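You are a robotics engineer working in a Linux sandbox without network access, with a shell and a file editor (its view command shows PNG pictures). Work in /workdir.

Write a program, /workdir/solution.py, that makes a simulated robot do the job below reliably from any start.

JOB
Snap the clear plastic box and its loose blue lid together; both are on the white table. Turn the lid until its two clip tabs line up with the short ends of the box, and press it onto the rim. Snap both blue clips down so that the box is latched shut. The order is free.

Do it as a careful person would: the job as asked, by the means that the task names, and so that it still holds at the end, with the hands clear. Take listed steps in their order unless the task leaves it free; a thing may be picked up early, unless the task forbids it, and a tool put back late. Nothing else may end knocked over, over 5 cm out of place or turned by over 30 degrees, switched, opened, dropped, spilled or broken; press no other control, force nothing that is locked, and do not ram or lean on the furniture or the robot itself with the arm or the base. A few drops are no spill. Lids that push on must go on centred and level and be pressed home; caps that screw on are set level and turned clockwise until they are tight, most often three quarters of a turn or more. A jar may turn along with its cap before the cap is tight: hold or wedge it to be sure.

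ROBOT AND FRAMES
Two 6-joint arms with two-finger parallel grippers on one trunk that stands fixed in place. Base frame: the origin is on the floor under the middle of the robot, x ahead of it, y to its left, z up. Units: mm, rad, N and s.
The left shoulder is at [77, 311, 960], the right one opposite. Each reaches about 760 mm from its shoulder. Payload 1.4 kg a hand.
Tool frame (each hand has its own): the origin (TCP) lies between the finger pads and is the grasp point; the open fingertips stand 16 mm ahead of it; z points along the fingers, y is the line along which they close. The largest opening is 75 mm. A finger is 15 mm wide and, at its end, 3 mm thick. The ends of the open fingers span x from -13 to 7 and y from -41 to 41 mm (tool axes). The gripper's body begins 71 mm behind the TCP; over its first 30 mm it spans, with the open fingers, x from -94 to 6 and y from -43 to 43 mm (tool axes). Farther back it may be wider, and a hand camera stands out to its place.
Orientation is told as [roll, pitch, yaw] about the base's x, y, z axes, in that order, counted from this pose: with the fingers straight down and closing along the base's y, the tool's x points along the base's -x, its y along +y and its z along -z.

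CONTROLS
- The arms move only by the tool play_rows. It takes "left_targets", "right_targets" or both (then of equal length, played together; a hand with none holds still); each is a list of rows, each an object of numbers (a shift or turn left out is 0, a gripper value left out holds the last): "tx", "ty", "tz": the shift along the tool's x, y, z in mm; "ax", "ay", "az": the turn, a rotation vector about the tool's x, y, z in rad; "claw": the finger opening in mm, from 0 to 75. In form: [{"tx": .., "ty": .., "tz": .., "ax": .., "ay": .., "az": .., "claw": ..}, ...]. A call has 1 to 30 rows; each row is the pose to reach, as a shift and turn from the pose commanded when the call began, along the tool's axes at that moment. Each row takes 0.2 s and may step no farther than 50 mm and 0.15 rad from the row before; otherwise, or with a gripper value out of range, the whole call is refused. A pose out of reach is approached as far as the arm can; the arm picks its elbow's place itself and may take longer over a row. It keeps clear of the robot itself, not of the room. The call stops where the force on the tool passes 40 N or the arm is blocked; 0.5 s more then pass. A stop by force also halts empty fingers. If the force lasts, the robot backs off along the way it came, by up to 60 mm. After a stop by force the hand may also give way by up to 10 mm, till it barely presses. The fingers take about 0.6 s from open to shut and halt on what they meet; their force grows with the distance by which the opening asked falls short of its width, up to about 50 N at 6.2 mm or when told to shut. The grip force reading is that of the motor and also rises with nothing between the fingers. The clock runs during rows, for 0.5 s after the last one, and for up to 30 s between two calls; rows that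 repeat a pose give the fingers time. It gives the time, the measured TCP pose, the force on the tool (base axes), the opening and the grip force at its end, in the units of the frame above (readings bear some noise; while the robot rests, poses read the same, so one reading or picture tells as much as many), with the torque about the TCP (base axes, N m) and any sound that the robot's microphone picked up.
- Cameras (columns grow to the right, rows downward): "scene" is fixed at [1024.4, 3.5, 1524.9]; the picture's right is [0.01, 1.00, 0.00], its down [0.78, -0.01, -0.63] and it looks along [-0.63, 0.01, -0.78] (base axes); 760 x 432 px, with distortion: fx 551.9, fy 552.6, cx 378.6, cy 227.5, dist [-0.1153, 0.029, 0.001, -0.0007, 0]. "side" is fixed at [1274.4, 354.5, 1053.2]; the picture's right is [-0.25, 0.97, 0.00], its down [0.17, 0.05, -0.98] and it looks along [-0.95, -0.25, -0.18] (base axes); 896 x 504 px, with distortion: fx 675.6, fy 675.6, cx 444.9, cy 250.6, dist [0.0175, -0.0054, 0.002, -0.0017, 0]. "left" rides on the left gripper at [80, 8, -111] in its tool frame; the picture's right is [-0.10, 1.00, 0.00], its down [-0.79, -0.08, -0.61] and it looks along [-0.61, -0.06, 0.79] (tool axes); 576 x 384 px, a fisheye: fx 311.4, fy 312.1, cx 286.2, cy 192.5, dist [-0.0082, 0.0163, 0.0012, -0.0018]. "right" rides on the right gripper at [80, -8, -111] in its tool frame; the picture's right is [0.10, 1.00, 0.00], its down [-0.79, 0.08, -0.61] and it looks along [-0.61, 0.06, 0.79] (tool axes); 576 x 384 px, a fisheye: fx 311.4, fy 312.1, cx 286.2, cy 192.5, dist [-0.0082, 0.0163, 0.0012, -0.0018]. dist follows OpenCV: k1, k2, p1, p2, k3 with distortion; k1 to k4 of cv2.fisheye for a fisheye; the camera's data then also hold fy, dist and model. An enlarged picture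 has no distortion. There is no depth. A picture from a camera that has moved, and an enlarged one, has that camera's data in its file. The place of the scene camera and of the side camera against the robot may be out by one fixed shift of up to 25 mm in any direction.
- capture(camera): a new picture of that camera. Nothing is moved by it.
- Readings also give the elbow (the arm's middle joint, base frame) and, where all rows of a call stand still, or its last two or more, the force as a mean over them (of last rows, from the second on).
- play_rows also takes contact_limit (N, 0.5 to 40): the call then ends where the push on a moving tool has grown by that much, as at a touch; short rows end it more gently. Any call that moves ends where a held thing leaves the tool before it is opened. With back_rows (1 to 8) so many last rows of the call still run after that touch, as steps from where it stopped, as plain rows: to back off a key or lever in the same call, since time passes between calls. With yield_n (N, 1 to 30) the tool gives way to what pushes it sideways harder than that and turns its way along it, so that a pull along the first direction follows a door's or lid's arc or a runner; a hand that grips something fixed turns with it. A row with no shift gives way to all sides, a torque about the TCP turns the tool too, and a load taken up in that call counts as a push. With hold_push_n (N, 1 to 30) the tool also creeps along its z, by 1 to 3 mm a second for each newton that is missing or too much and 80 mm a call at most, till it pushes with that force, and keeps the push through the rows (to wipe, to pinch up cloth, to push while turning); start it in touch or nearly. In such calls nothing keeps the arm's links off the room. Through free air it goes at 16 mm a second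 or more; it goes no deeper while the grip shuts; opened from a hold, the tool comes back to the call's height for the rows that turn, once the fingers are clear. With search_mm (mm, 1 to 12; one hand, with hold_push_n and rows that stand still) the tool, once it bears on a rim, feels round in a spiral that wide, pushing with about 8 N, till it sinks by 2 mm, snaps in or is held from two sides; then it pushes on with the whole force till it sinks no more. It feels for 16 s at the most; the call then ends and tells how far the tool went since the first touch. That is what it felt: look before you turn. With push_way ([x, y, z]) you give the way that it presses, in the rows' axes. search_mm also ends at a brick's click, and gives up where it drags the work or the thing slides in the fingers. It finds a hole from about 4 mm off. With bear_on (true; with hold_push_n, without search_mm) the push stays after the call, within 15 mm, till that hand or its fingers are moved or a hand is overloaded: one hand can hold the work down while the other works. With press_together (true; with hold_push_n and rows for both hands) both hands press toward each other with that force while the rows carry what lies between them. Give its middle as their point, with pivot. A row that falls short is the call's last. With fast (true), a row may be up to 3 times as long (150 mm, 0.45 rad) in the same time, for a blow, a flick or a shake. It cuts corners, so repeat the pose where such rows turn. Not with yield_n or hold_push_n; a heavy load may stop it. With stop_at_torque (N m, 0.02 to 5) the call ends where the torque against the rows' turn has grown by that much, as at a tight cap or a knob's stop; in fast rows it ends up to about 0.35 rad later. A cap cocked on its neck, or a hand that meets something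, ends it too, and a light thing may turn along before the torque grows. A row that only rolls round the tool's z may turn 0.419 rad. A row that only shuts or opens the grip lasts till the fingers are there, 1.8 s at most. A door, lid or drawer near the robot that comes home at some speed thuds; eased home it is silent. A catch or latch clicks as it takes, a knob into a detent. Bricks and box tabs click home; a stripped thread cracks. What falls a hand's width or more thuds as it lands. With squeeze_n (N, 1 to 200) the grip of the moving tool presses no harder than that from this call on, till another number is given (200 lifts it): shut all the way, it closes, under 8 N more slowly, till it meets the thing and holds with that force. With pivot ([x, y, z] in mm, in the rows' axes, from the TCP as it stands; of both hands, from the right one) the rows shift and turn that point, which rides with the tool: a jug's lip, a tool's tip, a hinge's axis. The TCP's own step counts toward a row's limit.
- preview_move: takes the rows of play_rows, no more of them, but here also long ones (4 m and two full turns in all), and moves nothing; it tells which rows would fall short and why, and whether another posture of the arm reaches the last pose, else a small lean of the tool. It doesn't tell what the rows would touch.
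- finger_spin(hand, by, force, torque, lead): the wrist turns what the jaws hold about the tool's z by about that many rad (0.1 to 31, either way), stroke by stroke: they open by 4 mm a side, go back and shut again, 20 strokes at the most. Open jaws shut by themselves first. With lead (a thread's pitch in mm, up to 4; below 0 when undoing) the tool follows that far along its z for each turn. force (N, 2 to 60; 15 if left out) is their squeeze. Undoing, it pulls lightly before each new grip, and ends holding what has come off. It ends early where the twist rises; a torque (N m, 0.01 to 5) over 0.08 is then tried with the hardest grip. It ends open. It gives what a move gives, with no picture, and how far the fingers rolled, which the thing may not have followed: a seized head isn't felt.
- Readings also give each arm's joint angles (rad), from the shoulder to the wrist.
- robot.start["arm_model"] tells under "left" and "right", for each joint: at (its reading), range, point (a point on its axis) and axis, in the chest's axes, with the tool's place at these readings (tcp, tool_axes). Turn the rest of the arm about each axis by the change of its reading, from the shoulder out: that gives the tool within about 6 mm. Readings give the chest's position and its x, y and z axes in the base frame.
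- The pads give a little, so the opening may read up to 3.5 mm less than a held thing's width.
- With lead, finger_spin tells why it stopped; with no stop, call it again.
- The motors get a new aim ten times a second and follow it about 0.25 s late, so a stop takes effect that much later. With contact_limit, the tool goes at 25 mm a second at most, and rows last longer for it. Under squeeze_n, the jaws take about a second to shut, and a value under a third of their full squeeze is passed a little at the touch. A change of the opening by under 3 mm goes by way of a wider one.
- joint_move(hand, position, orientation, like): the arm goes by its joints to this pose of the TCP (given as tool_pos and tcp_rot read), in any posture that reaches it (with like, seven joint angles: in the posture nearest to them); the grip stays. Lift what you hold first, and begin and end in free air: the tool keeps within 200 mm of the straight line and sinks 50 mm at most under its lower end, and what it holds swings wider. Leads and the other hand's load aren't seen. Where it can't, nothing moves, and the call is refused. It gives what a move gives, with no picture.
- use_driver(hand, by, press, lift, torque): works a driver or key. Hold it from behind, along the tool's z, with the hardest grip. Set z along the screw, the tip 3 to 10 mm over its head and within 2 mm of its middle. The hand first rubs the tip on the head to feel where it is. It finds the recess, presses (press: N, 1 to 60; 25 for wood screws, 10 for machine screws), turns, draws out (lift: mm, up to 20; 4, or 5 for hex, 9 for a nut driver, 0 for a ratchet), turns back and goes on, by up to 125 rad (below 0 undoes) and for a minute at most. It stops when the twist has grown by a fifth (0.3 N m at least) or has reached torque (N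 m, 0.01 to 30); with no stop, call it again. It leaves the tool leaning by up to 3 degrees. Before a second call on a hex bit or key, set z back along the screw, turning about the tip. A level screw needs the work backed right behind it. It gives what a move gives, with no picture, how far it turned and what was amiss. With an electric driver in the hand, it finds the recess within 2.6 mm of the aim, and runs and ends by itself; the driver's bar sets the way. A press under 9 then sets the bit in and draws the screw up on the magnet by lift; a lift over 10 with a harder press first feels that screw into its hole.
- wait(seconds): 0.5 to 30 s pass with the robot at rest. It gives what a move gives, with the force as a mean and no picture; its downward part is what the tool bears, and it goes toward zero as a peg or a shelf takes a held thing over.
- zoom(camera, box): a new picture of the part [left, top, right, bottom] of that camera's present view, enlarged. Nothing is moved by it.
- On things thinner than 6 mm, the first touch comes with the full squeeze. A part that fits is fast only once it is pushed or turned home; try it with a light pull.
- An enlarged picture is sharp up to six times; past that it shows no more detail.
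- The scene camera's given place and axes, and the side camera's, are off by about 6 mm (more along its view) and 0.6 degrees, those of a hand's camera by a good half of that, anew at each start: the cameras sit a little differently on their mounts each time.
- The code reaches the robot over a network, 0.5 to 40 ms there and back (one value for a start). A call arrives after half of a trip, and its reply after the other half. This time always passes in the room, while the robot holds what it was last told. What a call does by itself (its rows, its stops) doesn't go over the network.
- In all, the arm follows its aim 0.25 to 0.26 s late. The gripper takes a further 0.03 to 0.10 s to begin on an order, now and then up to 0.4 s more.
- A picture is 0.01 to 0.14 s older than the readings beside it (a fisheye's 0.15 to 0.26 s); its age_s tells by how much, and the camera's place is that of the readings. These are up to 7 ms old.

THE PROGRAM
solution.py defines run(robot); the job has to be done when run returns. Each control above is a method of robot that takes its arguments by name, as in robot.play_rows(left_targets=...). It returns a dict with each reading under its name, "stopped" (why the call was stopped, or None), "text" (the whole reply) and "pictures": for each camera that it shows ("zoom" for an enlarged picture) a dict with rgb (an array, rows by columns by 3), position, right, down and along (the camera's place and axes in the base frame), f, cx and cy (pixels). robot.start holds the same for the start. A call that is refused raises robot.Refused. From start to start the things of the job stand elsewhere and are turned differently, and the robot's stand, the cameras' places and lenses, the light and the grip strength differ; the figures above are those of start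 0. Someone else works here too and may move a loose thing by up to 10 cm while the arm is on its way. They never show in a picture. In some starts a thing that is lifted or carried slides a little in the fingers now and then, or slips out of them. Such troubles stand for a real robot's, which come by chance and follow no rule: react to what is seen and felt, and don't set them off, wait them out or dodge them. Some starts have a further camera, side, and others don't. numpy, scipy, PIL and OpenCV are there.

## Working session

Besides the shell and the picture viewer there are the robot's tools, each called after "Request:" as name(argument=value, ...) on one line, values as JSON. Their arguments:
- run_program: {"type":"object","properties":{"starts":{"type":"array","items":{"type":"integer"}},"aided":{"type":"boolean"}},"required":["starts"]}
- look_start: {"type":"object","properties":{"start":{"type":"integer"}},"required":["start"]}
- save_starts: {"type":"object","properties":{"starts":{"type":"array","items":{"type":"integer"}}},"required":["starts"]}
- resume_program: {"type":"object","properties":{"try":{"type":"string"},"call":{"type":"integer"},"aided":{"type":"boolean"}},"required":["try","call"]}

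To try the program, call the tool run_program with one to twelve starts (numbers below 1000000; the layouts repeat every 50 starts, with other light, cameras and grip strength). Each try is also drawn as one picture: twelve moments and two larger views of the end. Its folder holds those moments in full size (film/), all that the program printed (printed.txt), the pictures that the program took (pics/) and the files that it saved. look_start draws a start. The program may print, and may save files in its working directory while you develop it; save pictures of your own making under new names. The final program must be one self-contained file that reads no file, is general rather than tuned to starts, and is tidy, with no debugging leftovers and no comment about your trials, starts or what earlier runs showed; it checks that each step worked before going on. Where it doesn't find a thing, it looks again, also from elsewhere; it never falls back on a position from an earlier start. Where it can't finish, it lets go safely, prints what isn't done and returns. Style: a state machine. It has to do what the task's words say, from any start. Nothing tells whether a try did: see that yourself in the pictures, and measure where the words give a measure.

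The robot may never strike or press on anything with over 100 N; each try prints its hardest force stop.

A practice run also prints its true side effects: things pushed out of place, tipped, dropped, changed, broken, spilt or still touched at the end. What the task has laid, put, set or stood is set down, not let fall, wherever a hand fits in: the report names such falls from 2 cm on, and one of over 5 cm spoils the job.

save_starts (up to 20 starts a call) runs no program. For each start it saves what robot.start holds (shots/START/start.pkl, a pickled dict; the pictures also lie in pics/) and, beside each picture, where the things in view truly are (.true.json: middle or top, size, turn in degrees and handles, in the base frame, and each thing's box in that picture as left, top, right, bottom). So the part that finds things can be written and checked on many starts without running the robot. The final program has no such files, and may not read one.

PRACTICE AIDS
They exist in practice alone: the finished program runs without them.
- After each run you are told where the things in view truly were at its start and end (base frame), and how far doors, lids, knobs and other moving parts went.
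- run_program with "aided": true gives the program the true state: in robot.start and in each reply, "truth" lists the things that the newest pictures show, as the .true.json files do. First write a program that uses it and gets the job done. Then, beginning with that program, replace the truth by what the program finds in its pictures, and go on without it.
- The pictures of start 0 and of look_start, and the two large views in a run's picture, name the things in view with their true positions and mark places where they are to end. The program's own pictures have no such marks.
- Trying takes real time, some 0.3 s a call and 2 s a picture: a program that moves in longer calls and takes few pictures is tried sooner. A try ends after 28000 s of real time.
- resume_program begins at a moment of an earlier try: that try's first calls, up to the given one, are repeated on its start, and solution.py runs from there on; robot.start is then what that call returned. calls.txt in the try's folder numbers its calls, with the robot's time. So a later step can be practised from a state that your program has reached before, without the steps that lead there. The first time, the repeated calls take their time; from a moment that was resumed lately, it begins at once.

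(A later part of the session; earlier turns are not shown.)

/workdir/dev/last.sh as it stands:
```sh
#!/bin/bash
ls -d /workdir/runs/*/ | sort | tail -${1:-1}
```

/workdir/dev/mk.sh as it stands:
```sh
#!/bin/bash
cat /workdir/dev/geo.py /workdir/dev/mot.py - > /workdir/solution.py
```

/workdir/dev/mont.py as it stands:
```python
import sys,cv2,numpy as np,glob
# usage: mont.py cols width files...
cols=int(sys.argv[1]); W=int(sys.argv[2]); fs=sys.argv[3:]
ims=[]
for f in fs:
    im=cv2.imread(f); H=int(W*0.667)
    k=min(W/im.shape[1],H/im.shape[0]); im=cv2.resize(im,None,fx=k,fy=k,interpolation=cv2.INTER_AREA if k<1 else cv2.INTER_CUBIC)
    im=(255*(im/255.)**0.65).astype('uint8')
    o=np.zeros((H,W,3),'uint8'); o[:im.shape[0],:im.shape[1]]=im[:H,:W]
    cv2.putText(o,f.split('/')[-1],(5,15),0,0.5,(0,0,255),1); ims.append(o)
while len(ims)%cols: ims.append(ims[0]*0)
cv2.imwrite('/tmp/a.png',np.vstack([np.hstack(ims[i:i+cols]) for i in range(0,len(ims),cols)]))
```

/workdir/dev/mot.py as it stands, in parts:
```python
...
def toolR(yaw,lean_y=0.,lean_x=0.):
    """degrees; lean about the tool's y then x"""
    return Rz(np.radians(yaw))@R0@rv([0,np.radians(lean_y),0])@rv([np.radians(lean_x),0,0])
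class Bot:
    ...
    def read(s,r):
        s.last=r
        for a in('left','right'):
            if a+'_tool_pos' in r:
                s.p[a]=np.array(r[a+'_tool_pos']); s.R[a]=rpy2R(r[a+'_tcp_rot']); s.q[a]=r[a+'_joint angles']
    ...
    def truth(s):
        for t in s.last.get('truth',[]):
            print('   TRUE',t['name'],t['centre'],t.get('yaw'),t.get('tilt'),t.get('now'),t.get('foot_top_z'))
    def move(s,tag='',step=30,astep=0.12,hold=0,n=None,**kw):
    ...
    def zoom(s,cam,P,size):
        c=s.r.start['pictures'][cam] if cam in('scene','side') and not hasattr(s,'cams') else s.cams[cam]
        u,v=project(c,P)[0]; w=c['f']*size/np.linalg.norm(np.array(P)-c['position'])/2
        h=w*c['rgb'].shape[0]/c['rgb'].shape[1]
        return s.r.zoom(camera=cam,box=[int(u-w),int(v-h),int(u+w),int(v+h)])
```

```bash
cd /workdir; D=$(dev/last.sh); head -16 $D/printed.txt | cut -c1-200;  python3 dev/mont.py 3 600 $(ls $D/pics/*.png | tail -6)
```

```text
over right t 3.4 p [477.6 -51.  870.7] err [-0.4 -1.   3.7] [ 0.2  -0.62 -0.46] F [-11.9, -5.8, -1.2] w 40.0 0.0 stop None
down right t 4.4 p [479.7 -49.7 813.9] err [1.7 0.3 6.9] [ 0.32 -0.78 -0.39] F [0.5, 0.1, 1.7] w 40.0 0.1 stop None
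[1, 0, 0] right t 5.2 p [479.6 -49.8 813.7] err [0.6 0.2 6.7] [ 0.32 -0.78 -0.39] F [-3.0, -1.4, 0.8] w 40.0 0.0 stop None
[1, 0, 0] right t 5.9 p [479.6 -50.7 811.8] err [-0.4 -0.7  4.8] [ 0.09 -0.56 -0.34] F [-8.2, -4.3, 0.6] w 40.0 0.1 stop None
[1, 0, 0] right t 6.6 p [481.3 -50.4 810.1] err [ 0.3 -0.4  3.1] [ 0.09 -0.56 -0.34] F [-10.0, -4.7, -0.5] w 40.0 0.0 stop None
[1, 0, 0] right t 7.3 p [481.5 -50.  810.2] err [-0.5  0.   3.2] [ 0.09 -0.56 -0.34] F [-6.1, -3.2, -0.3] w 40.0 0.1 stop None
[-1, 0, 0] right t 8.0 p [481.6 -50.  810.2] err [0.6 0.  3.2] [ 0.09 -0.56 -0.34] F [-6.2, -2.3, 0.0] w 40.0 0.1 stop None
[-1, 0, 0] right t 8.7 p [481.5 -49.5 810.8] err [1.5 0.5 3.8] [ 0.09 -0.56 -0.22] F [1.7, 0.9, 0.9] w 40.0 0.0 stop None
[-1, 0, 0] right t 9.5 p [481.3 -49.3 810.6] err [2.3 0.7 3.6] [ 0.09 -0.56 -0.22] F [0.7, 0.2, 0.4] w 40.0 0.1 stop None
[-1, 0, 0] right t 10.2 p [478.6 -50.9 807. ] err [ 0.6 -0.9  0. ] [-0.08 -0.22 -0.27] F [3.7, 2.5, 0.3] w 40.0 0.1 stop None
[0, 1, 0] right t 10.9 p [478.4 -50.6 807. ] err [ 0.4 -1.6  0. ] [-0.08 -0.11 -0.13] F [1.7, 0.7, 0.9] w 40.0 0.2 stop None
[0, 1, 0] right t 11.6 p [477.9 -50.1 806.8] err [-0.1 -2.1 -0.2] [-0.08 -0.11 -0.13] F [-1.9, -2.0, 0.0] w 40.0 0.0 stop None
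[0, 1, 0] right t 12.3 p [478.4 -48.9 808.5] err [ 0.4 -1.9  1.5] [-0.08 -0.17 -0.02] F [-4.9, -3.5, -0.6] w 40.0 0.1 stop None
[0, -1, 0] right t 13.0 p [478.6 -49.1 808.7] err [ 0.6 -1.1  1.7] [-0.08 -0.17 -0.02] F [0.2, 0.3, 0.1] w 40.0 0.1 stop None
[0, -1, 0] right t 13.7 p [478.9 -49.4 808.5] err [ 0.9 -0.4  1.5] [-0.08 -0.17 -0.14] F [-4.4, -1.9, 0.4] w 40.0 0.1 stop None
[0, -1, 0] right t 14.4 p [479.1 -50.1 808.4] err [ 1.1 -0.1  1.4] [-0.08 -0.17 -0.14] F [2.5, 1.6, 1.1] w 40.0 0.0 stop None
```

View /tmp/a.png

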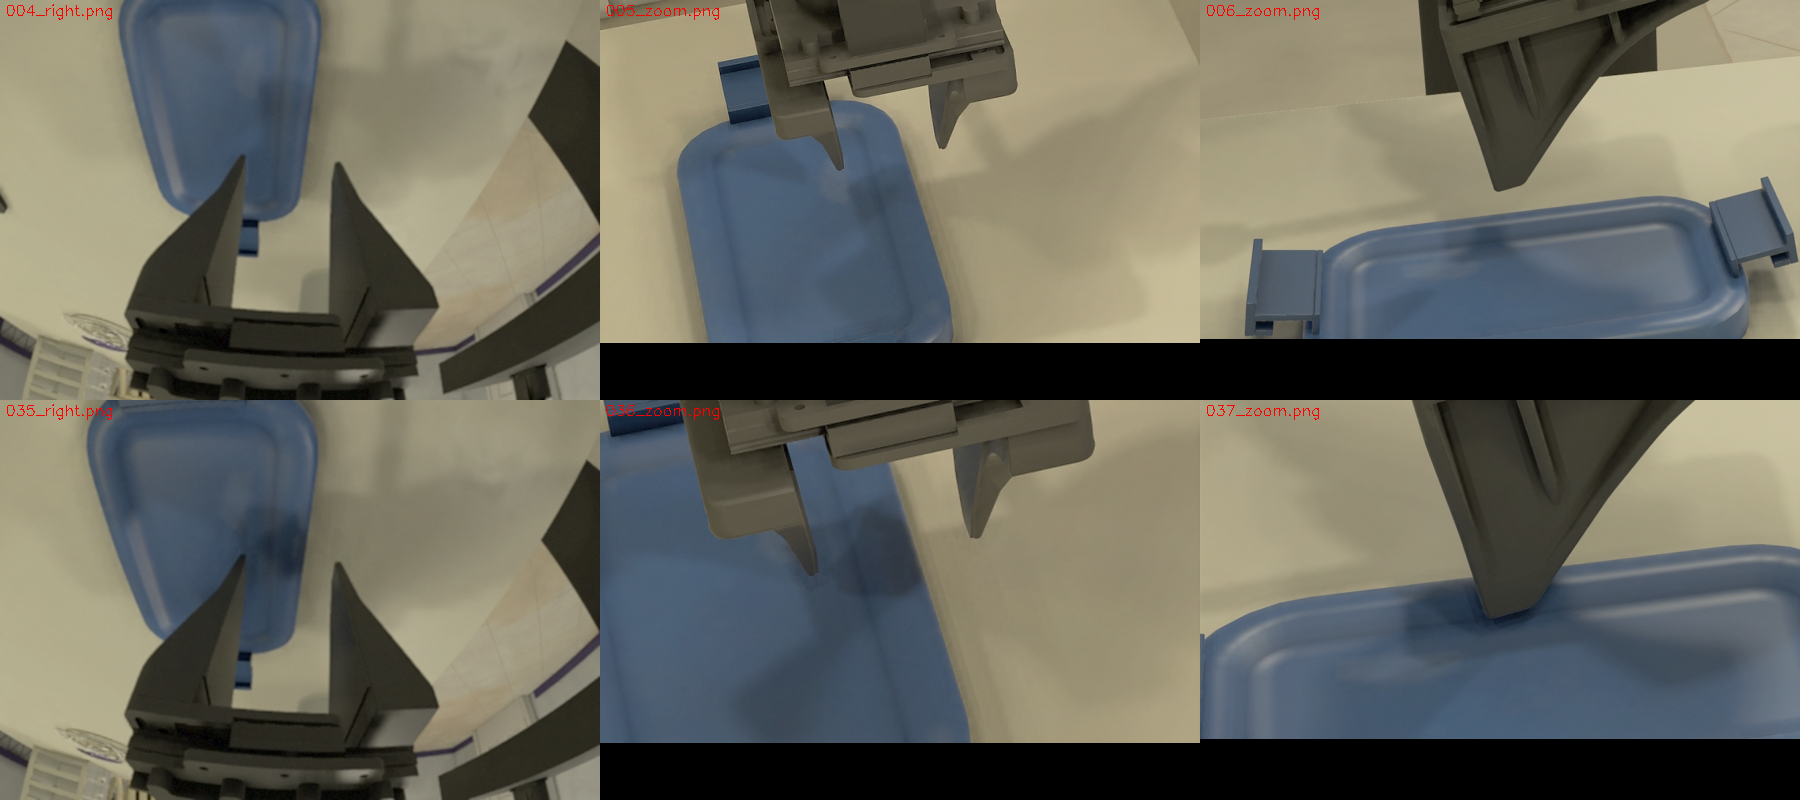

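```bash
cd /workdir; dev/mk.sh <<'EOF'
def run(robot):
    b=Bot(robot)
    T={t['name']:t for t in robot.start['truth']}
    L=np.array(T['lid']['centre']); B=np.array(T['lidded box']['centre'])
    R=toolR(90,-8)
    g=np.array([L[0]-42,L[1],767])
    r=b.move('over',right=dict(R=R,p=g+[0,0,100],claw=34))
    b.move('down',right=dict(p=g+[0,0,30]))
    for k in range(7):
        b.move('down',right=dict(d=[0,0,-5]),hold=2)
    r=robot.capture(camera='right')
    b.zoom('scene',g,120); b.zoom('side',g,120)
    b.move('shut',right=dict(claw=0),hold=3)
    r=robot.capture(camera='right')
    b.zoom('scene',g,120); b.zoom('side',g,120)
    b.move('up',right=dict(d=[0,0,60]),step=8)
    r=robot.capture(camera='right')
    b.zoom('scene',g+[40,0,40],260); b.read(b.zoom('side',g+[40,0,40],260)); b.truth()
EOF
```

```text
(no output)
```

Request:
run_program(starts=[3], aided=true)

```text
start 3: the program ran to its end; ended at 16 s after 20 calls; force stops 0; side effects: charger box/cap is still touched; picture: runs/006_start3/film.png
truly, at the start (base frame, mm): lidded box middle [419.0, 194.0, 780.0], turned 92.0 degrees; right lid clip middle [520.0, -144.0, 775.0], turned to 98.6 degrees (shut 0.0, open 100.0); left lid clip middle [520.0, 43.0, 775.0], turned to 98.6 degrees (shut 0.0, open 100.0); lid middle [520.0, -50.0, 758.0], turned -90.0 degrees
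truly, at the end (base frame, mm): lidded box middle [419.0, 194.0, 780.0], turned 92.0 degrees; right lid clip middle [518.0, -148.0, 802.0], turned to 98.4 degrees (shut 0.0, open 100.0); left lid clip middle [521.0, 39.0, 798.0], turned to 98.5 degrees (shut 0.0, open 100.0); lid middle [519.0, -55.0, 783.0], turned -91.0 degrees; blue phone middle [853.0, -70.0, 754.0], turned 94.0 degrees; black phone middle [844.0, 19.0, 754.0], turned 82.0 degrees; power bank middle [837.0, -178.0, 757.0], turned 88.0 degrees
truly, parts that move: right lid clip turns from 0 (shut) to 100 (open) degrees: 98.6 at the start, 98.4 to 98.6 on the way, 98.4 at the end; left lid clip turns from 0 (shut) to 100 (open) degrees: 98.6 at the start, 98.5 to 98.6 on the way, 98.5 at the end
over right t 3.4 p [478.6 -52.  870.5] err [ 0.6 -2.   3.5] [ 0.02 -0.62 -0.42] F [-11.1, -6.0, -1.3] w 33.9 0.0 stop None
down right t 4.5 p [479.6 -50.3 803.3] err [ 1.6 -0.3  6.3] [ 0.08 -0.79 -0.39] F [-4.8, -4.1, 1.9] w 33.9 0.0 stop None
down right t 5.6 p [480.2 -50.4 799.1] err [ 2.2 -0.4  7.1] [ 0.08 -0.79 -0.39] F [0.4, -0.5, 1.1] w 33.9 0.2 stop None
down right t 6.7 p [480.4 -50.2 794.3] err [ 2.4 -0.2  7.3] [ 0.08 -0.79 -0.39] F [-0.6, -0.2, 2.1] w 33.9 0.1 stop None
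down right t 7.8 p [480.4 -49.9 788.5] err [2.4 0.1 6.5] [ 0.08 -0.68 -0.37] F [-0.7, 0.2, 2.4] w 33.9 0.0 stop None
down right t 8.9 p [480.4 -50.3 782.9] err [ 2.4 -0.3  5.9] [ 0.08 -0.68 -0.37] F [-0.3, -1.7, 1.9] w 33.9 0.0 stop None
down right t 10.1 p [480.5 -50.  781.2] err [2.5 0.  9.2] [ 0.13 -0.79 -0.39] F [-0.3, -0.1, 2.6] w 33.9 0.1 stop None
down right t 11.2 p [480.6 -49.7 780.8] err [ 2.6  0.3 13.8] [ 0.13 -0.79 -0.33] F [-2.7, -0.6, 4.6] w 33.9 0.2 stop None
down right t 12.3 p [480.6 -49.8 780.3] err [ 2.6  0.2 18.3] [ 0.13 -0.79 -0.39] F [-1.1, -1.9, 5.1] w 33.9 0.0 stop None
shut right t 13.9 p [484.3 -48.3 780.8] err [ 6.3  1.7 18.8] [ 0.31 -1.76 -0.35] F [0.4, 0.3, 5.6] w 10.7 50.3 stop None
up right t 16.1 p [474.2 -53.9 809.6] err [ -3.8  -3.9 -12.4] [-1.18  1.08 -0.25] F [-2.2, -1.6, -1.5] w 10.7 50.0 stop None
   TRUE lidded box [419.0, 194.0, 780.0] 92.0 0 None [750.0, 811.0]
   TRUE right lid clip [518.0, -148.0, 802.0] None None 98.4 None
   TRUE left lid clip [521.0, 39.0, 798.0] None None 98.5 None
   TRUE lid [519.0, -55.0, 783.0] -91.0 3 None [770.0, 796.0]
   TRUE blue phone [853.0, -70.0, 754.0] 94.0 90 None [750.0, 759.0]
   TRUE black phone [844.0, 19.0, 754.0] 82.0 90 None [750.0, 759.0]
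   TRUE power bank [837.0, -178.0, 757.0] 88.0 90 None [750.0, 765.0]
```

```bash
cd /workdir; D=$(dev/last.sh); head -4 $D/printed.txt | cut -c1-200;  python3 dev/mont.py 3 600 $(ls $D/pics/*.png | tail -9)
```

```text
over right t 3.4 p [478.6 -52.  870.5] err [ 0.6 -2.   3.5] [ 0.02 -0.62 -0.42] F [-11.1, -6.0, -1.3] w 33.9 0.0 stop None
down right t 4.5 p [479.6 -50.3 803.3] err [ 1.6 -0.3  6.3] [ 0.08 -0.79 -0.39] F [-4.8, -4.1, 1.9] w 33.9 0.0 stop None
down right t 5.6 p [480.2 -50.4 799.1] err [ 2.2 -0.4  7.1] [ 0.08 -0.79 -0.39] F [0.4, -0.5, 1.1] w 33.9 0.2 stop None
down right t 6.7 p [480.4 -50.2 794.3] err [ 2.4 -0.2  7.3] [ 0.08 -0.79 -0.39] F [-0.6, -0.2, 2.1] w 33.9 0.1 stop None
```

View /tmp/a.png

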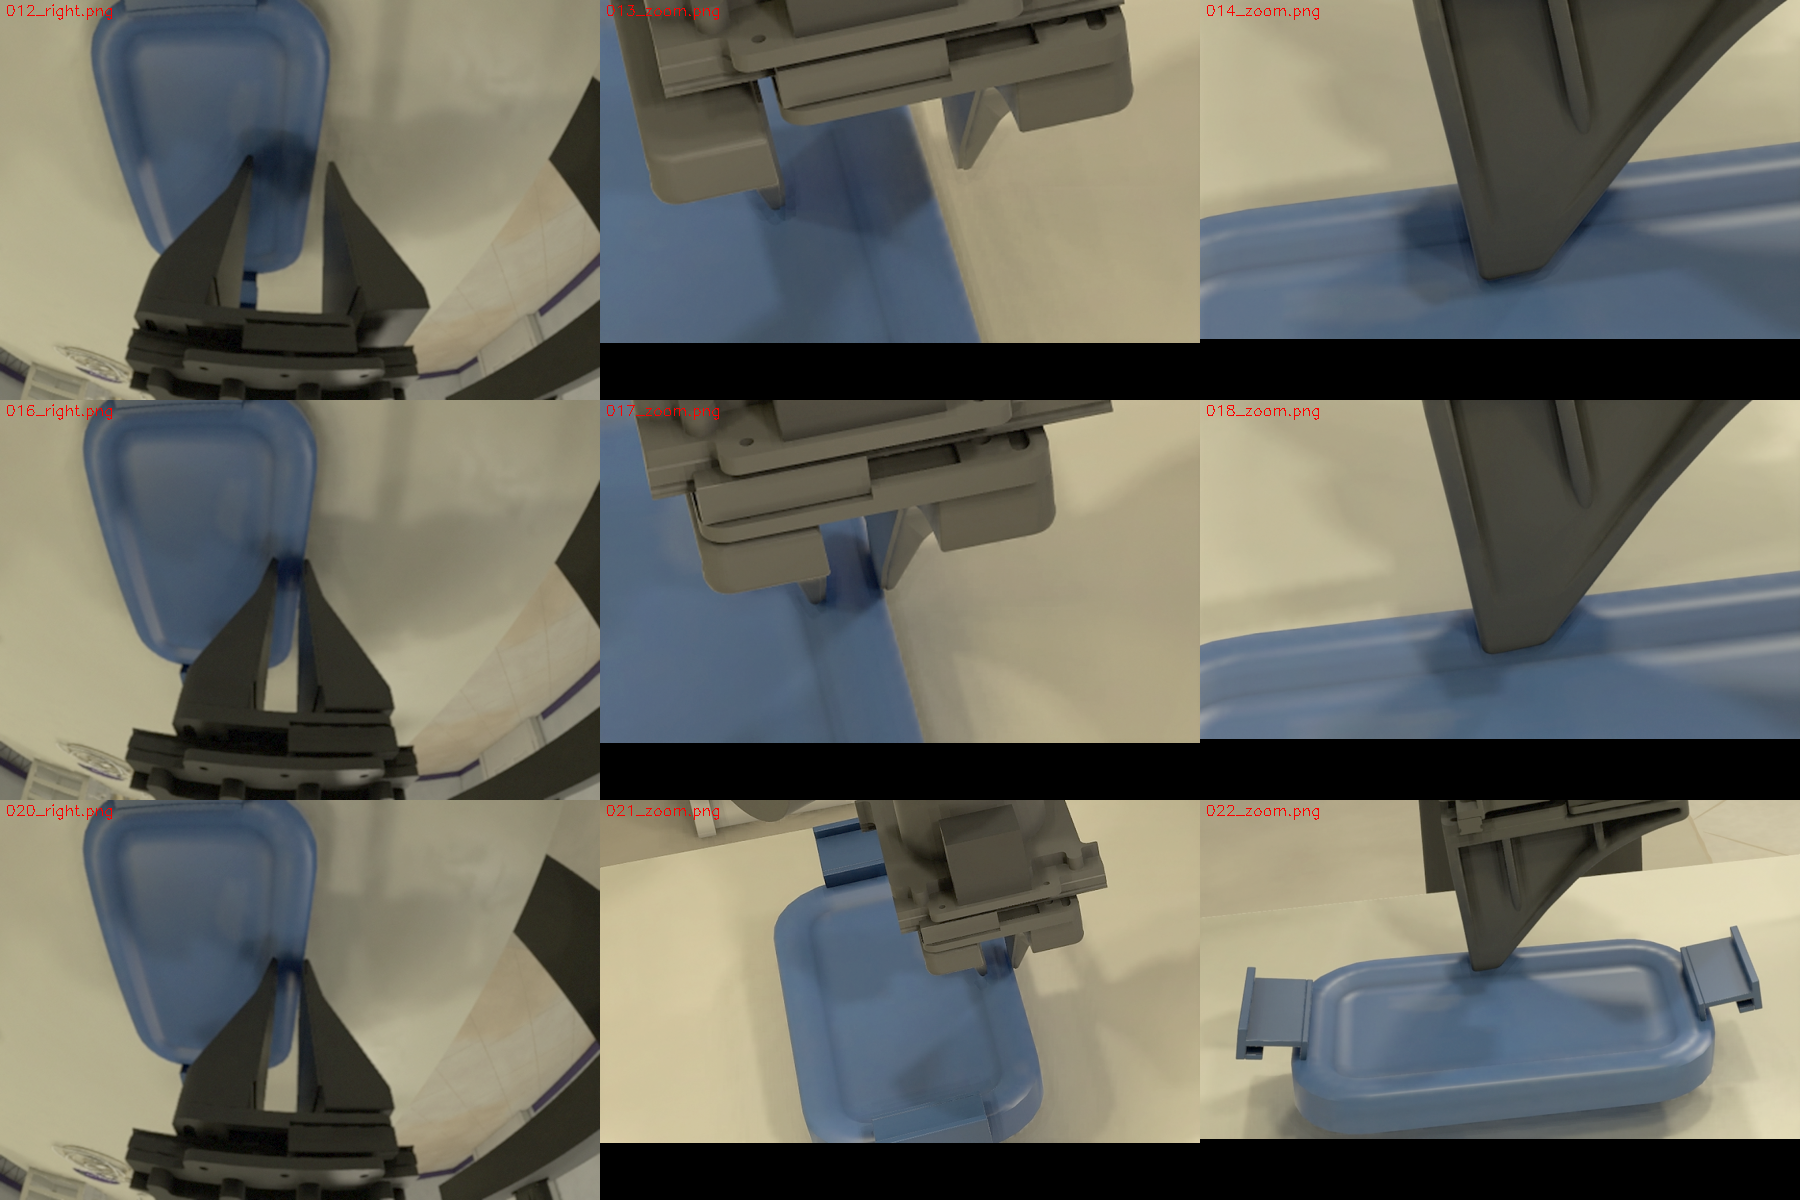

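```bash
cd /workdir; dev/mk.sh <<'EOF'
def run(robot):
    b=Bot(robot)
    T={t['name']:t for t in robot.start['truth']}
    L=np.array(T['lid']['centre']); B=np.array(T['lidded box']['centre'])
    R=toolR(-88,0)
    g=np.array([B[0]-40,B[1],805])
    r=b.move('over',left=dict(R=R,p=g+[0,0,100],claw=40))
    robot.capture(camera='left')
    b.move('down',left=dict(p=g+[0,0,-6]),step=15)
    r=robot.capture(camera='left')
    b.zoom('side',g,200)
    b.move('shut',left=dict(claw=0),hold=3)
    r=robot.capture(camera='left')
    b.read(b.zoom('side',g,260)); b.truth()
    b.move('up',left=dict(d=[0,0,25]),step=8)
    b.read(b.zoom('side',g,260)); b.truth()
    b.move('slide',left=dict(R=toolR(-40,0),d=[60,100,0]),step=15)
    b.move('down',left=dict(d=[0,0,-25]),step=8)
    b.move('open',left=dict(claw=40),hold=3)
    b.move('up',left=dict(d=[0,0,100]))
    b.read(robot.capture(camera='left')); b.truth()
EOF
```

```text
(no output)
```

Request:
run_program(starts=[3], aided=true)

```text
start 3: the program ran to its end; ended at 15 s after 15 calls; force stops 0; side effects: none; picture: runs/007_start3/film.png
truly, at the start (base frame, mm): lidded box middle [419.0, 194.0, 780.0], turned 92.0 degrees; right lid clip middle [520.0, -144.0, 775.0], turned to 98.6 degrees (shut 0.0, open 100.0); left lid clip middle [520.0, 43.0, 775.0], turned to 98.6 degrees (shut 0.0, open 100.0); lid middle [520.0, -50.0, 758.0], turned -90.0 degrees
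truly, at the end (base frame, mm): lidded box middle [471.0, 314.0, 780.0], turned 142.0 degrees; right lid clip middle [520.0, -144.0, 775.0], turned to 98.6 degrees (shut 0.0, open 100.0); left lid clip middle [520.0, 43.0, 775.0], turned to 98.6 degrees (shut 0.0, open 100.0); lid middle [520.0, -50.0, 758.0], turned -90.0 degrees; beige cable usb-a plug middle [704.0, 538.0, 754.0], turned 132.0 degrees; beige cable middle [794.0, 466.0, 753.0]; thick white cable usb-a plug middle [819.0, 469.0, 754.0], turned -88.0 degrees; beige cable usb-c plug middle [777.0, 553.0, 753.0], turned -104.0 degrees
truly, parts that move: right lid clip turns from 0 (shut) to 100 (open) degrees: 98.6 at the start, 98.6 to 98.6 on the way, 98.6 at the end; left lid clip turns from 0 (shut) to 100 (open) degrees: 98.6 at the start, 98.6 to 98.6 on the way, 98.6 at the end
over left t 3.2 p [375.8 197.1 905.3] err [-3.2  3.1  0.3] [-0.13  0.28  0.39] F [-5.2, 3.9, -0.6] w 39.7 0.1 stop None
down left t 5.3 p [380.2 193.8 803.6] err [ 1.2 -0.2  4.6] [-0.28 -0.3   0.28] F [-2.7, 1.4, 1.4] w 39.7 0.0 stop None
shut left t 6.9 p [385.4 194.4 808.9] err [6.4 0.4 9.9] [-0.17 -1.73  0.11] F [-1.5, 0.3, 5.6] w 6.8 50.1 stop None
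   TRUE lidded box [422.0, 196.0, 783.0] 95.0 5 None [749.0, 817.0]
   TRUE right lid clip [520.0, -144.0, 775.0] None None 98.6 None
   TRUE left lid clip [520.0, 43.0, 775.0] None None 98.6 None
   TRUE lid [520.0, -50.0, 758.0] -90.0 0 None [750.0, 767.0]
up left t 8.3 p [377.3 197.2 818.4] err [-1.7  3.2 -5.6] [0.67 0.54 0.11] F [5.2, -1.5, -2.9] w 6.5 49.7 stop None
   TRUE lidded box [412.0, 198.0, 788.0] 95.0 10 None [749.0, 827.0]
   TRUE right lid clip [520.0, -144.0, 775.0] None None 98.6 None
   TRUE left lid clip [520.0, 43.0, 775.0] None None 98.6 None
   TRUE lid [520.0, -50.0, 758.0] -90.0 0 None [750.0, 767.0]
slide left t 10.4 p [438.2 292.1 825.1] err [-0.8 -1.9  1.1] [ 0.14 -0.27 -0.62] F [-4.3, -1.3, -0.9] w 6.5 50.0 stop None
down left t 11.7 p [445.5 291.6 813.3] err [ 6.5 -2.4 14.3] [ 0.07 -1.78 -0.49] F [2.5, -0.8, 4.1] w 6.5 50.1 stop None
open left t 13.2 p [441.3 292.1 805.7] err [ 2.3 -1.9  6.7] [ 0.19 -0.84 -0.39] F [-0.9, -0.3, 2.7] w 40.4 0.1 stop None
up left t 14.6 p [437.4 293.6 892.8] err [-1.6 -0.4 -6.2] [ 0.3   0.8  -0.28] F [-1.7, 0.5, -3.5] w 40.4 0.1 stop None
   TRUE lidded box [471.0, 314.0, 780.0] 142.0 0 None [750.0, 811.0]
   TRUE right lid clip [520.0, -144.0, 775.0] None None 98.6 None
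   TRUE left lid clip [520.0, 43.0, 775.0] None None 98.6 None
   TRUE lid [520.0, -50.0, 758.0] -90.0 0 None [750.0, 767.0]
   TRUE beige cable usb-a plug [704.0, 538.0, 754.0] 132.0 90 None [750.0, 758.0]
   TRUE beige cable [794.0, 466.0, 753.0] None None None None
   TRUE thick white cable usb-a plug [819.0, 469.0, 754.0] -88.0 90 None [750.0, 758.0]
   TRUE beige cable usb-c plug [777.0, 553.0, 753.0] -104.0 90 None [750.0, 756.0]
```

```bash
cd /workdir; D=$(dev/last.sh); head -4 $D/printed.txt | cut -c1-200;  python3 dev/mont.py 3 600 $(ls $D/pics/*.png | tail -7| head -6)
```

```text
over left t 3.2 p [375.8 197.1 905.3] err [-3.2  3.1  0.3] [-0.13  0.28  0.39] F [-5.2, 3.9, -0.6] w 39.7 0.1 stop None
down left t 5.3 p [380.2 193.8 803.6] err [ 1.2 -0.2  4.6] [-0.28 -0.3   0.28] F [-2.7, 1.4, 1.4] w 39.7 0.0 stop None
shut left t 6.9 p [385.4 194.4 808.9] err [6.4 0.4 9.9] [-0.17 -1.73  0.11] F [-1.5, 0.3, 5.6] w 6.8 50.1 stop None
   TRUE lidded box [422.0, 196.0, 783.0] 95.0 5 None [749.0, 817.0]
```

View /tmp/a.png

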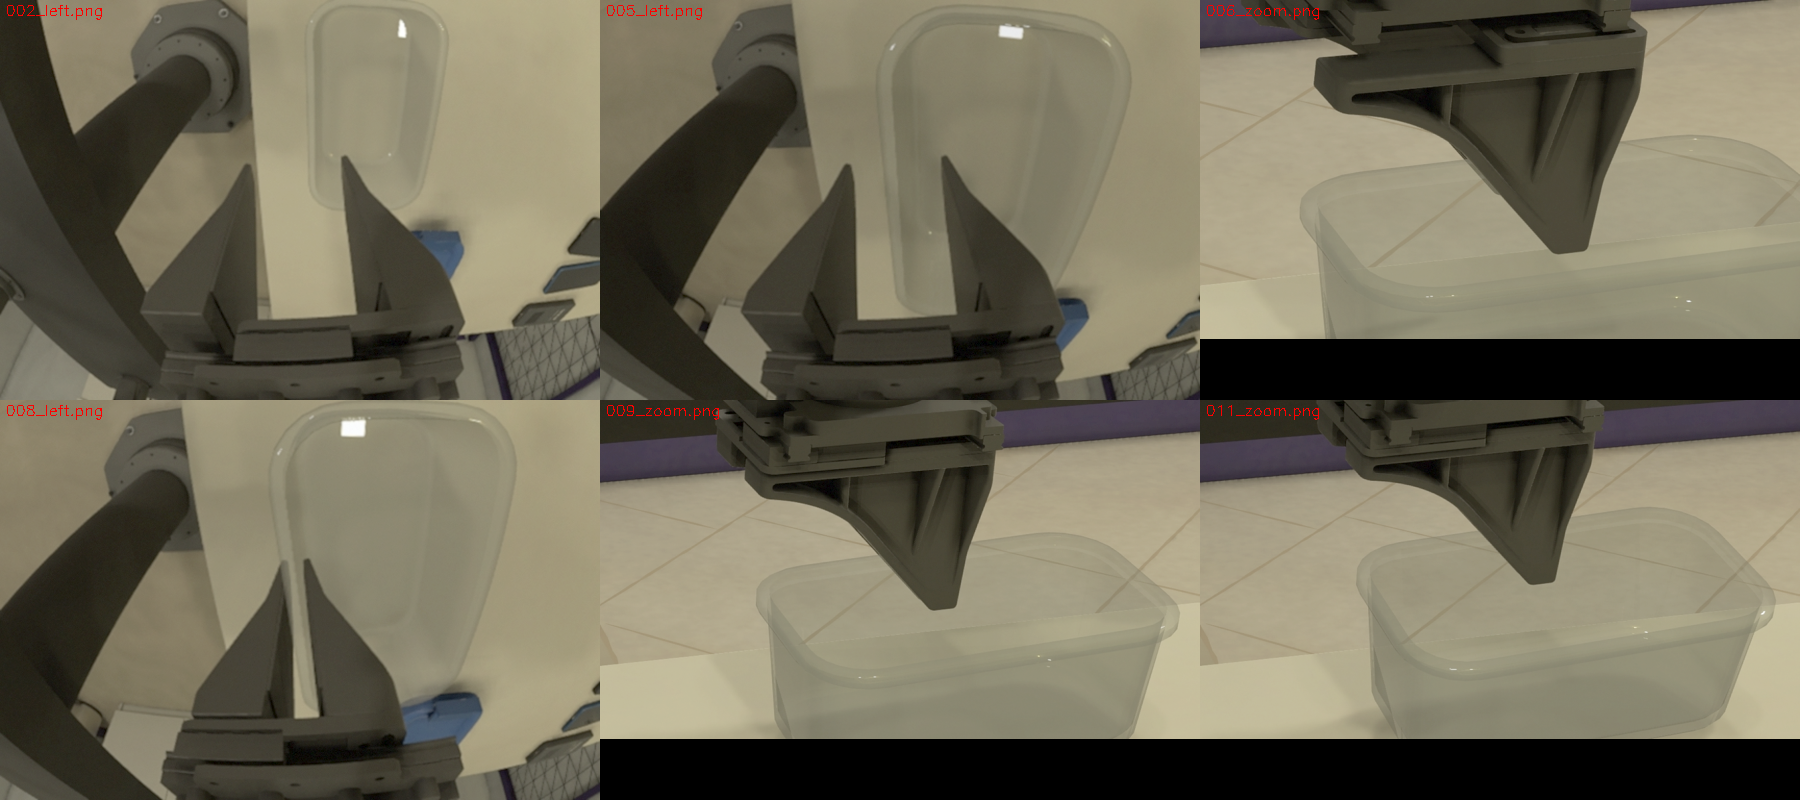

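```bash
cd /workdir
dev/mk.sh <<'EOF'
import pickle
def run(robot):
    b=Bot(robot)
    T={t['name']:t for t in robot.start['truth']}
    out=[]
    for cam in('scene','side'):
        if cam not in robot.start['pictures']: continue
        for n,sz in(('lid',290),('lidded box',290)):
            try:
                r=b.zoom(cam,T[n]['centre'],sz)
                out.append((cam,n,r['pictures']['zoom']))
            except robot.Refused as e: print('refused',e)
    pickle.dump((T,out),open('data.pkl','wb'))
EOF
```

```text
(no output)
```

Request:
run_program(starts=[0,1,3,4,6,10], aided=true)

```text
start 0: the program ran to its end; ended at 0 s after 4 calls; force stops 0; side effects: none; picture: runs/008_start0/film.png
truly, at the start (base frame, mm): lidded box middle [637.0, 162.0, 780.0], turned 178.0 degrees; right lid clip middle [570.0, -144.0, 775.0], turned to 98.6 degrees (shut 0.0, open 100.0); left lid clip middle [570.0, 43.0, 775.0], turned to 98.6 degrees (shut 0.0, open 100.0); lid middle [570.0, -50.0, 758.0], turned -90.0 degrees
truly, at the end (base frame, mm): lidded box middle [637.0, 162.0, 780.0], turned 178.0 degrees; right lid clip middle [570.0, -144.0, 775.0], turned to 98.6 degrees (shut 0.0, open 100.0); left lid clip middle [570.0, 43.0, 775.0], turned to 98.6 degrees (shut 0.0, open 100.0); lid middle [570.0, -50.0, 758.0], turned -90.0 degrees
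truly, parts that move: right lid clip turns from 0 (shut) to 100 (open) degrees: 98.6 at the start, 98.6 to 98.6 on the way, 98.6 at the end; left lid clip turns from 0 (shut) to 100 (open) degrees: 98.6 at the start, 98.6 to 98.6 on the way, 98.6 at the end

start 1: the program ran to its end; ended at 0 s after 4 calls; force stops 0; side effects: none; picture: runs/008_start1/film.png
truly, at the start (base frame, mm): lidded box middle [483.0, 98.0, 780.0], turned 118.0 degrees; right lid clip middle [520.0, -194.0, 775.0], turned to 98.6 degrees (shut 0.0, open 100.0); left lid clip middle [520.0, -7.0, 775.0], turned to 98.6 degrees (shut 0.0, open 100.0); lid middle [520.0, -100.0, 758.0], turned -90.0 degrees
truly, at the end (base frame, mm): lidded box middle [483.0, 98.0, 780.0], turned 118.0 degrees; right lid clip middle [520.0, -194.0, 775.0], turned to 98.6 degrees (shut 0.0, open 100.0); left lid clip middle [520.0, -7.0, 775.0], turned to 98.6 degrees (shut 0.0, open 100.0); lid middle [520.0, -100.0, 758.0], turned -90.0 degrees
truly, parts that move: right lid clip turns from 0 (shut) to 100 (open) degrees: 98.6 at the start, 98.6 to 98.6 on the way, 98.6 at the end; left lid clip turns from 0 (shut) to 100 (open) degrees: 98.6 at the start, 98.6 to 98.6 on the way, 98.6 at the end
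refused 507 is not a number from 0 to 504

start 3: the program ran to its end; ended at 0 s after 4 calls; force stops 0; side effects: none; picture: runs/008_start3/film.png
truly, at the start (base frame, mm): lidded box middle [419.0, 194.0, 780.0], turned 92.0 degrees; right lid clip middle [520.0, -144.0, 775.0], turned to 98.6 degrees (shut 0.0, open 100.0); left lid clip middle [520.0, 43.0, 775.0], turned to 98.6 degrees (shut 0.0, open 100.0); lid middle [520.0, -50.0, 758.0], turned -90.0 degrees
truly, at the end (base frame, mm): lidded box middle [419.0, 194.0, 780.0], turned 92.0 degrees; right lid clip middle [520.0, -144.0, 775.0], turned to 98.6 degrees (shut 0.0, open 100.0); left lid clip middle [520.0, 43.0, 775.0], turned to 98.6 degrees (shut 0.0, open 100.0); lid middle [520.0, -50.0, 758.0], turned -90.0 degrees
truly, parts that move: right lid clip turns from 0 (shut) to 100 (open) degrees: 98.6 at the start, 98.6 to 98.6 on the way, 98.6 at the end; left lid clip turns from 0 (shut) to 100 (open) degrees: 98.6 at the start, 98.6 to 98.6 on the way, 98.6 at the end
refused 507 is not a number from 0 to 504

start 4: the program ran to its end; ended at 0 s after 4 calls; force stops 0; side effects: none; picture: runs/008_start4/film.png
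truly, at the start (base frame, mm): lidded box middle [591.0, 259.0, 780.0], turned 98.0 degrees; right lid clip middle [520.0, -144.0, 775.0], turned to 98.6 degrees (shut 0.0, open 100.0); left lid clip middle [520.0, 43.0, 775.0], turned to 98.6 degrees (shut 0.0, open 100.0); lid middle [520.0, -50.0, 758.0], turned -90.0 degrees
truly, at the end (base frame, mm): lidded box middle [591.0, 259.0, 780.0], turned 98.0 degrees; right lid clip middle [520.0, -144.0, 775.0], turned to 98.6 degrees (shut 0.0, open 100.0); left lid clip middle [520.0, 43.0, 775.0], turned to 98.6 degrees (shut 0.0, open 100.0); lid middle [520.0, -50.0, 758.0], turned -90.0 degrees
truly, parts that move: right lid clip turns from 0 (shut) to 100 (open) degrees: 98.6 at the start, 98.6 to 98.6 on the way, 98.6 at the end; left lid clip turns from 0 (shut) to 100 (open) degrees: 98.6 at the start, 98.6 to 98.6 on the way, 98.6 at the end

start 6: the program ran to its end; ended at 0 s after 4 calls; force stops 0; side effects: none; picture: runs/008_start6/film.png
truly, at the start (base frame, mm): lidded box middle [420.0, 174.0, 780.0], turned 49.0 degrees; right lid clip middle [520.0, -194.0, 775.0], turned to 98.6 degrees (shut 0.0, open 100.0); left lid clip middle [520.0, -7.0, 775.0], turned to 98.6 degrees (shut 0.0, open 100.0); lid middle [520.0, -100.0, 758.0], turned -90.0 degrees
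truly, at the end (base frame, mm): lidded box middle [420.0, 174.0, 780.0], turned 49.0 degrees; right lid clip middle [520.0, -194.0, 775.0], turned to 98.6 degrees (shut 0.0, open 100.0); left lid clip middle [520.0, -7.0, 775.0], turned to 98.6 degrees (shut 0.0, open 100.0); lid middle [520.0, -100.0, 758.0], turned -90.0 degrees
truly, parts that move: right lid clip turns from 0 (shut) to 100 (open) degrees: 98.6 at the start, 98.6 to 98.6 on the way, 98.6 at the end; left lid clip turns from 0 (shut) to 100 (open) degrees: 98.6 at the start, 98.6 to 98.6 on the way, 98.6 at the end

start 10: the program ran to its end; ended at 0 s after 4 calls; force stops 0; side effects: none; picture: runs/008_start10/film.png
truly, at the start (base frame, mm): lidded box middle [591.0, 156.0, 780.0], turned -26.0 degrees; right lid clip middle [520.0, -144.0, 775.0], turned to 98.6 degrees (shut 0.0, open 100.0); left lid clip middle [520.0, 43.0, 775.0], turned to 98.6 degrees (shut 0.0, open 100.0); lid middle [520.0, -50.0, 758.0], turned -90.0 degrees
truly, at the end (base frame, mm): lidded box middle [591.0, 156.0, 780.0], turned -26.0 degrees; right lid clip middle [520.0, -144.0, 775.0], turned to 98.6 degrees (shut 0.0, open 100.0); left lid clip middle [520.0, 43.0, 775.0], turned to 98.6 degrees (shut 0.0, open 100.0); lid middle [520.0, -50.0, 758.0], turned -90.0 degrees
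truly, parts that move: right lid clip turns from 0 (shut) to 100 (open) degrees: 98.6 at the start, 98.6 to 98.6 on the way, 98.6 at the end; left lid clip turns from 0 (shut) to 100 (open) degrees: 98.6 at the start, 98.6 to 98.6 on the way, 98.6 at the end
```

```bash
cd /workdir; dev/last.sh 6; ls $(dev/last.sh); python3 dev/mont.py 4 480 $(for d in $(dev/last.sh 6); do ls $d/pics/*zoom.png; done | tail -16)
```

```text
/workdir/runs/008_start0/
/workdir/runs/008_start1/
/workdir/runs/008_start10/
/workdir/runs/008_start3/
/workdir/runs/008_start4/
/workdir/runs/008_start6/
calls.txt
data.pkl
film
film.png
pics
printed.txt
solution.py
```

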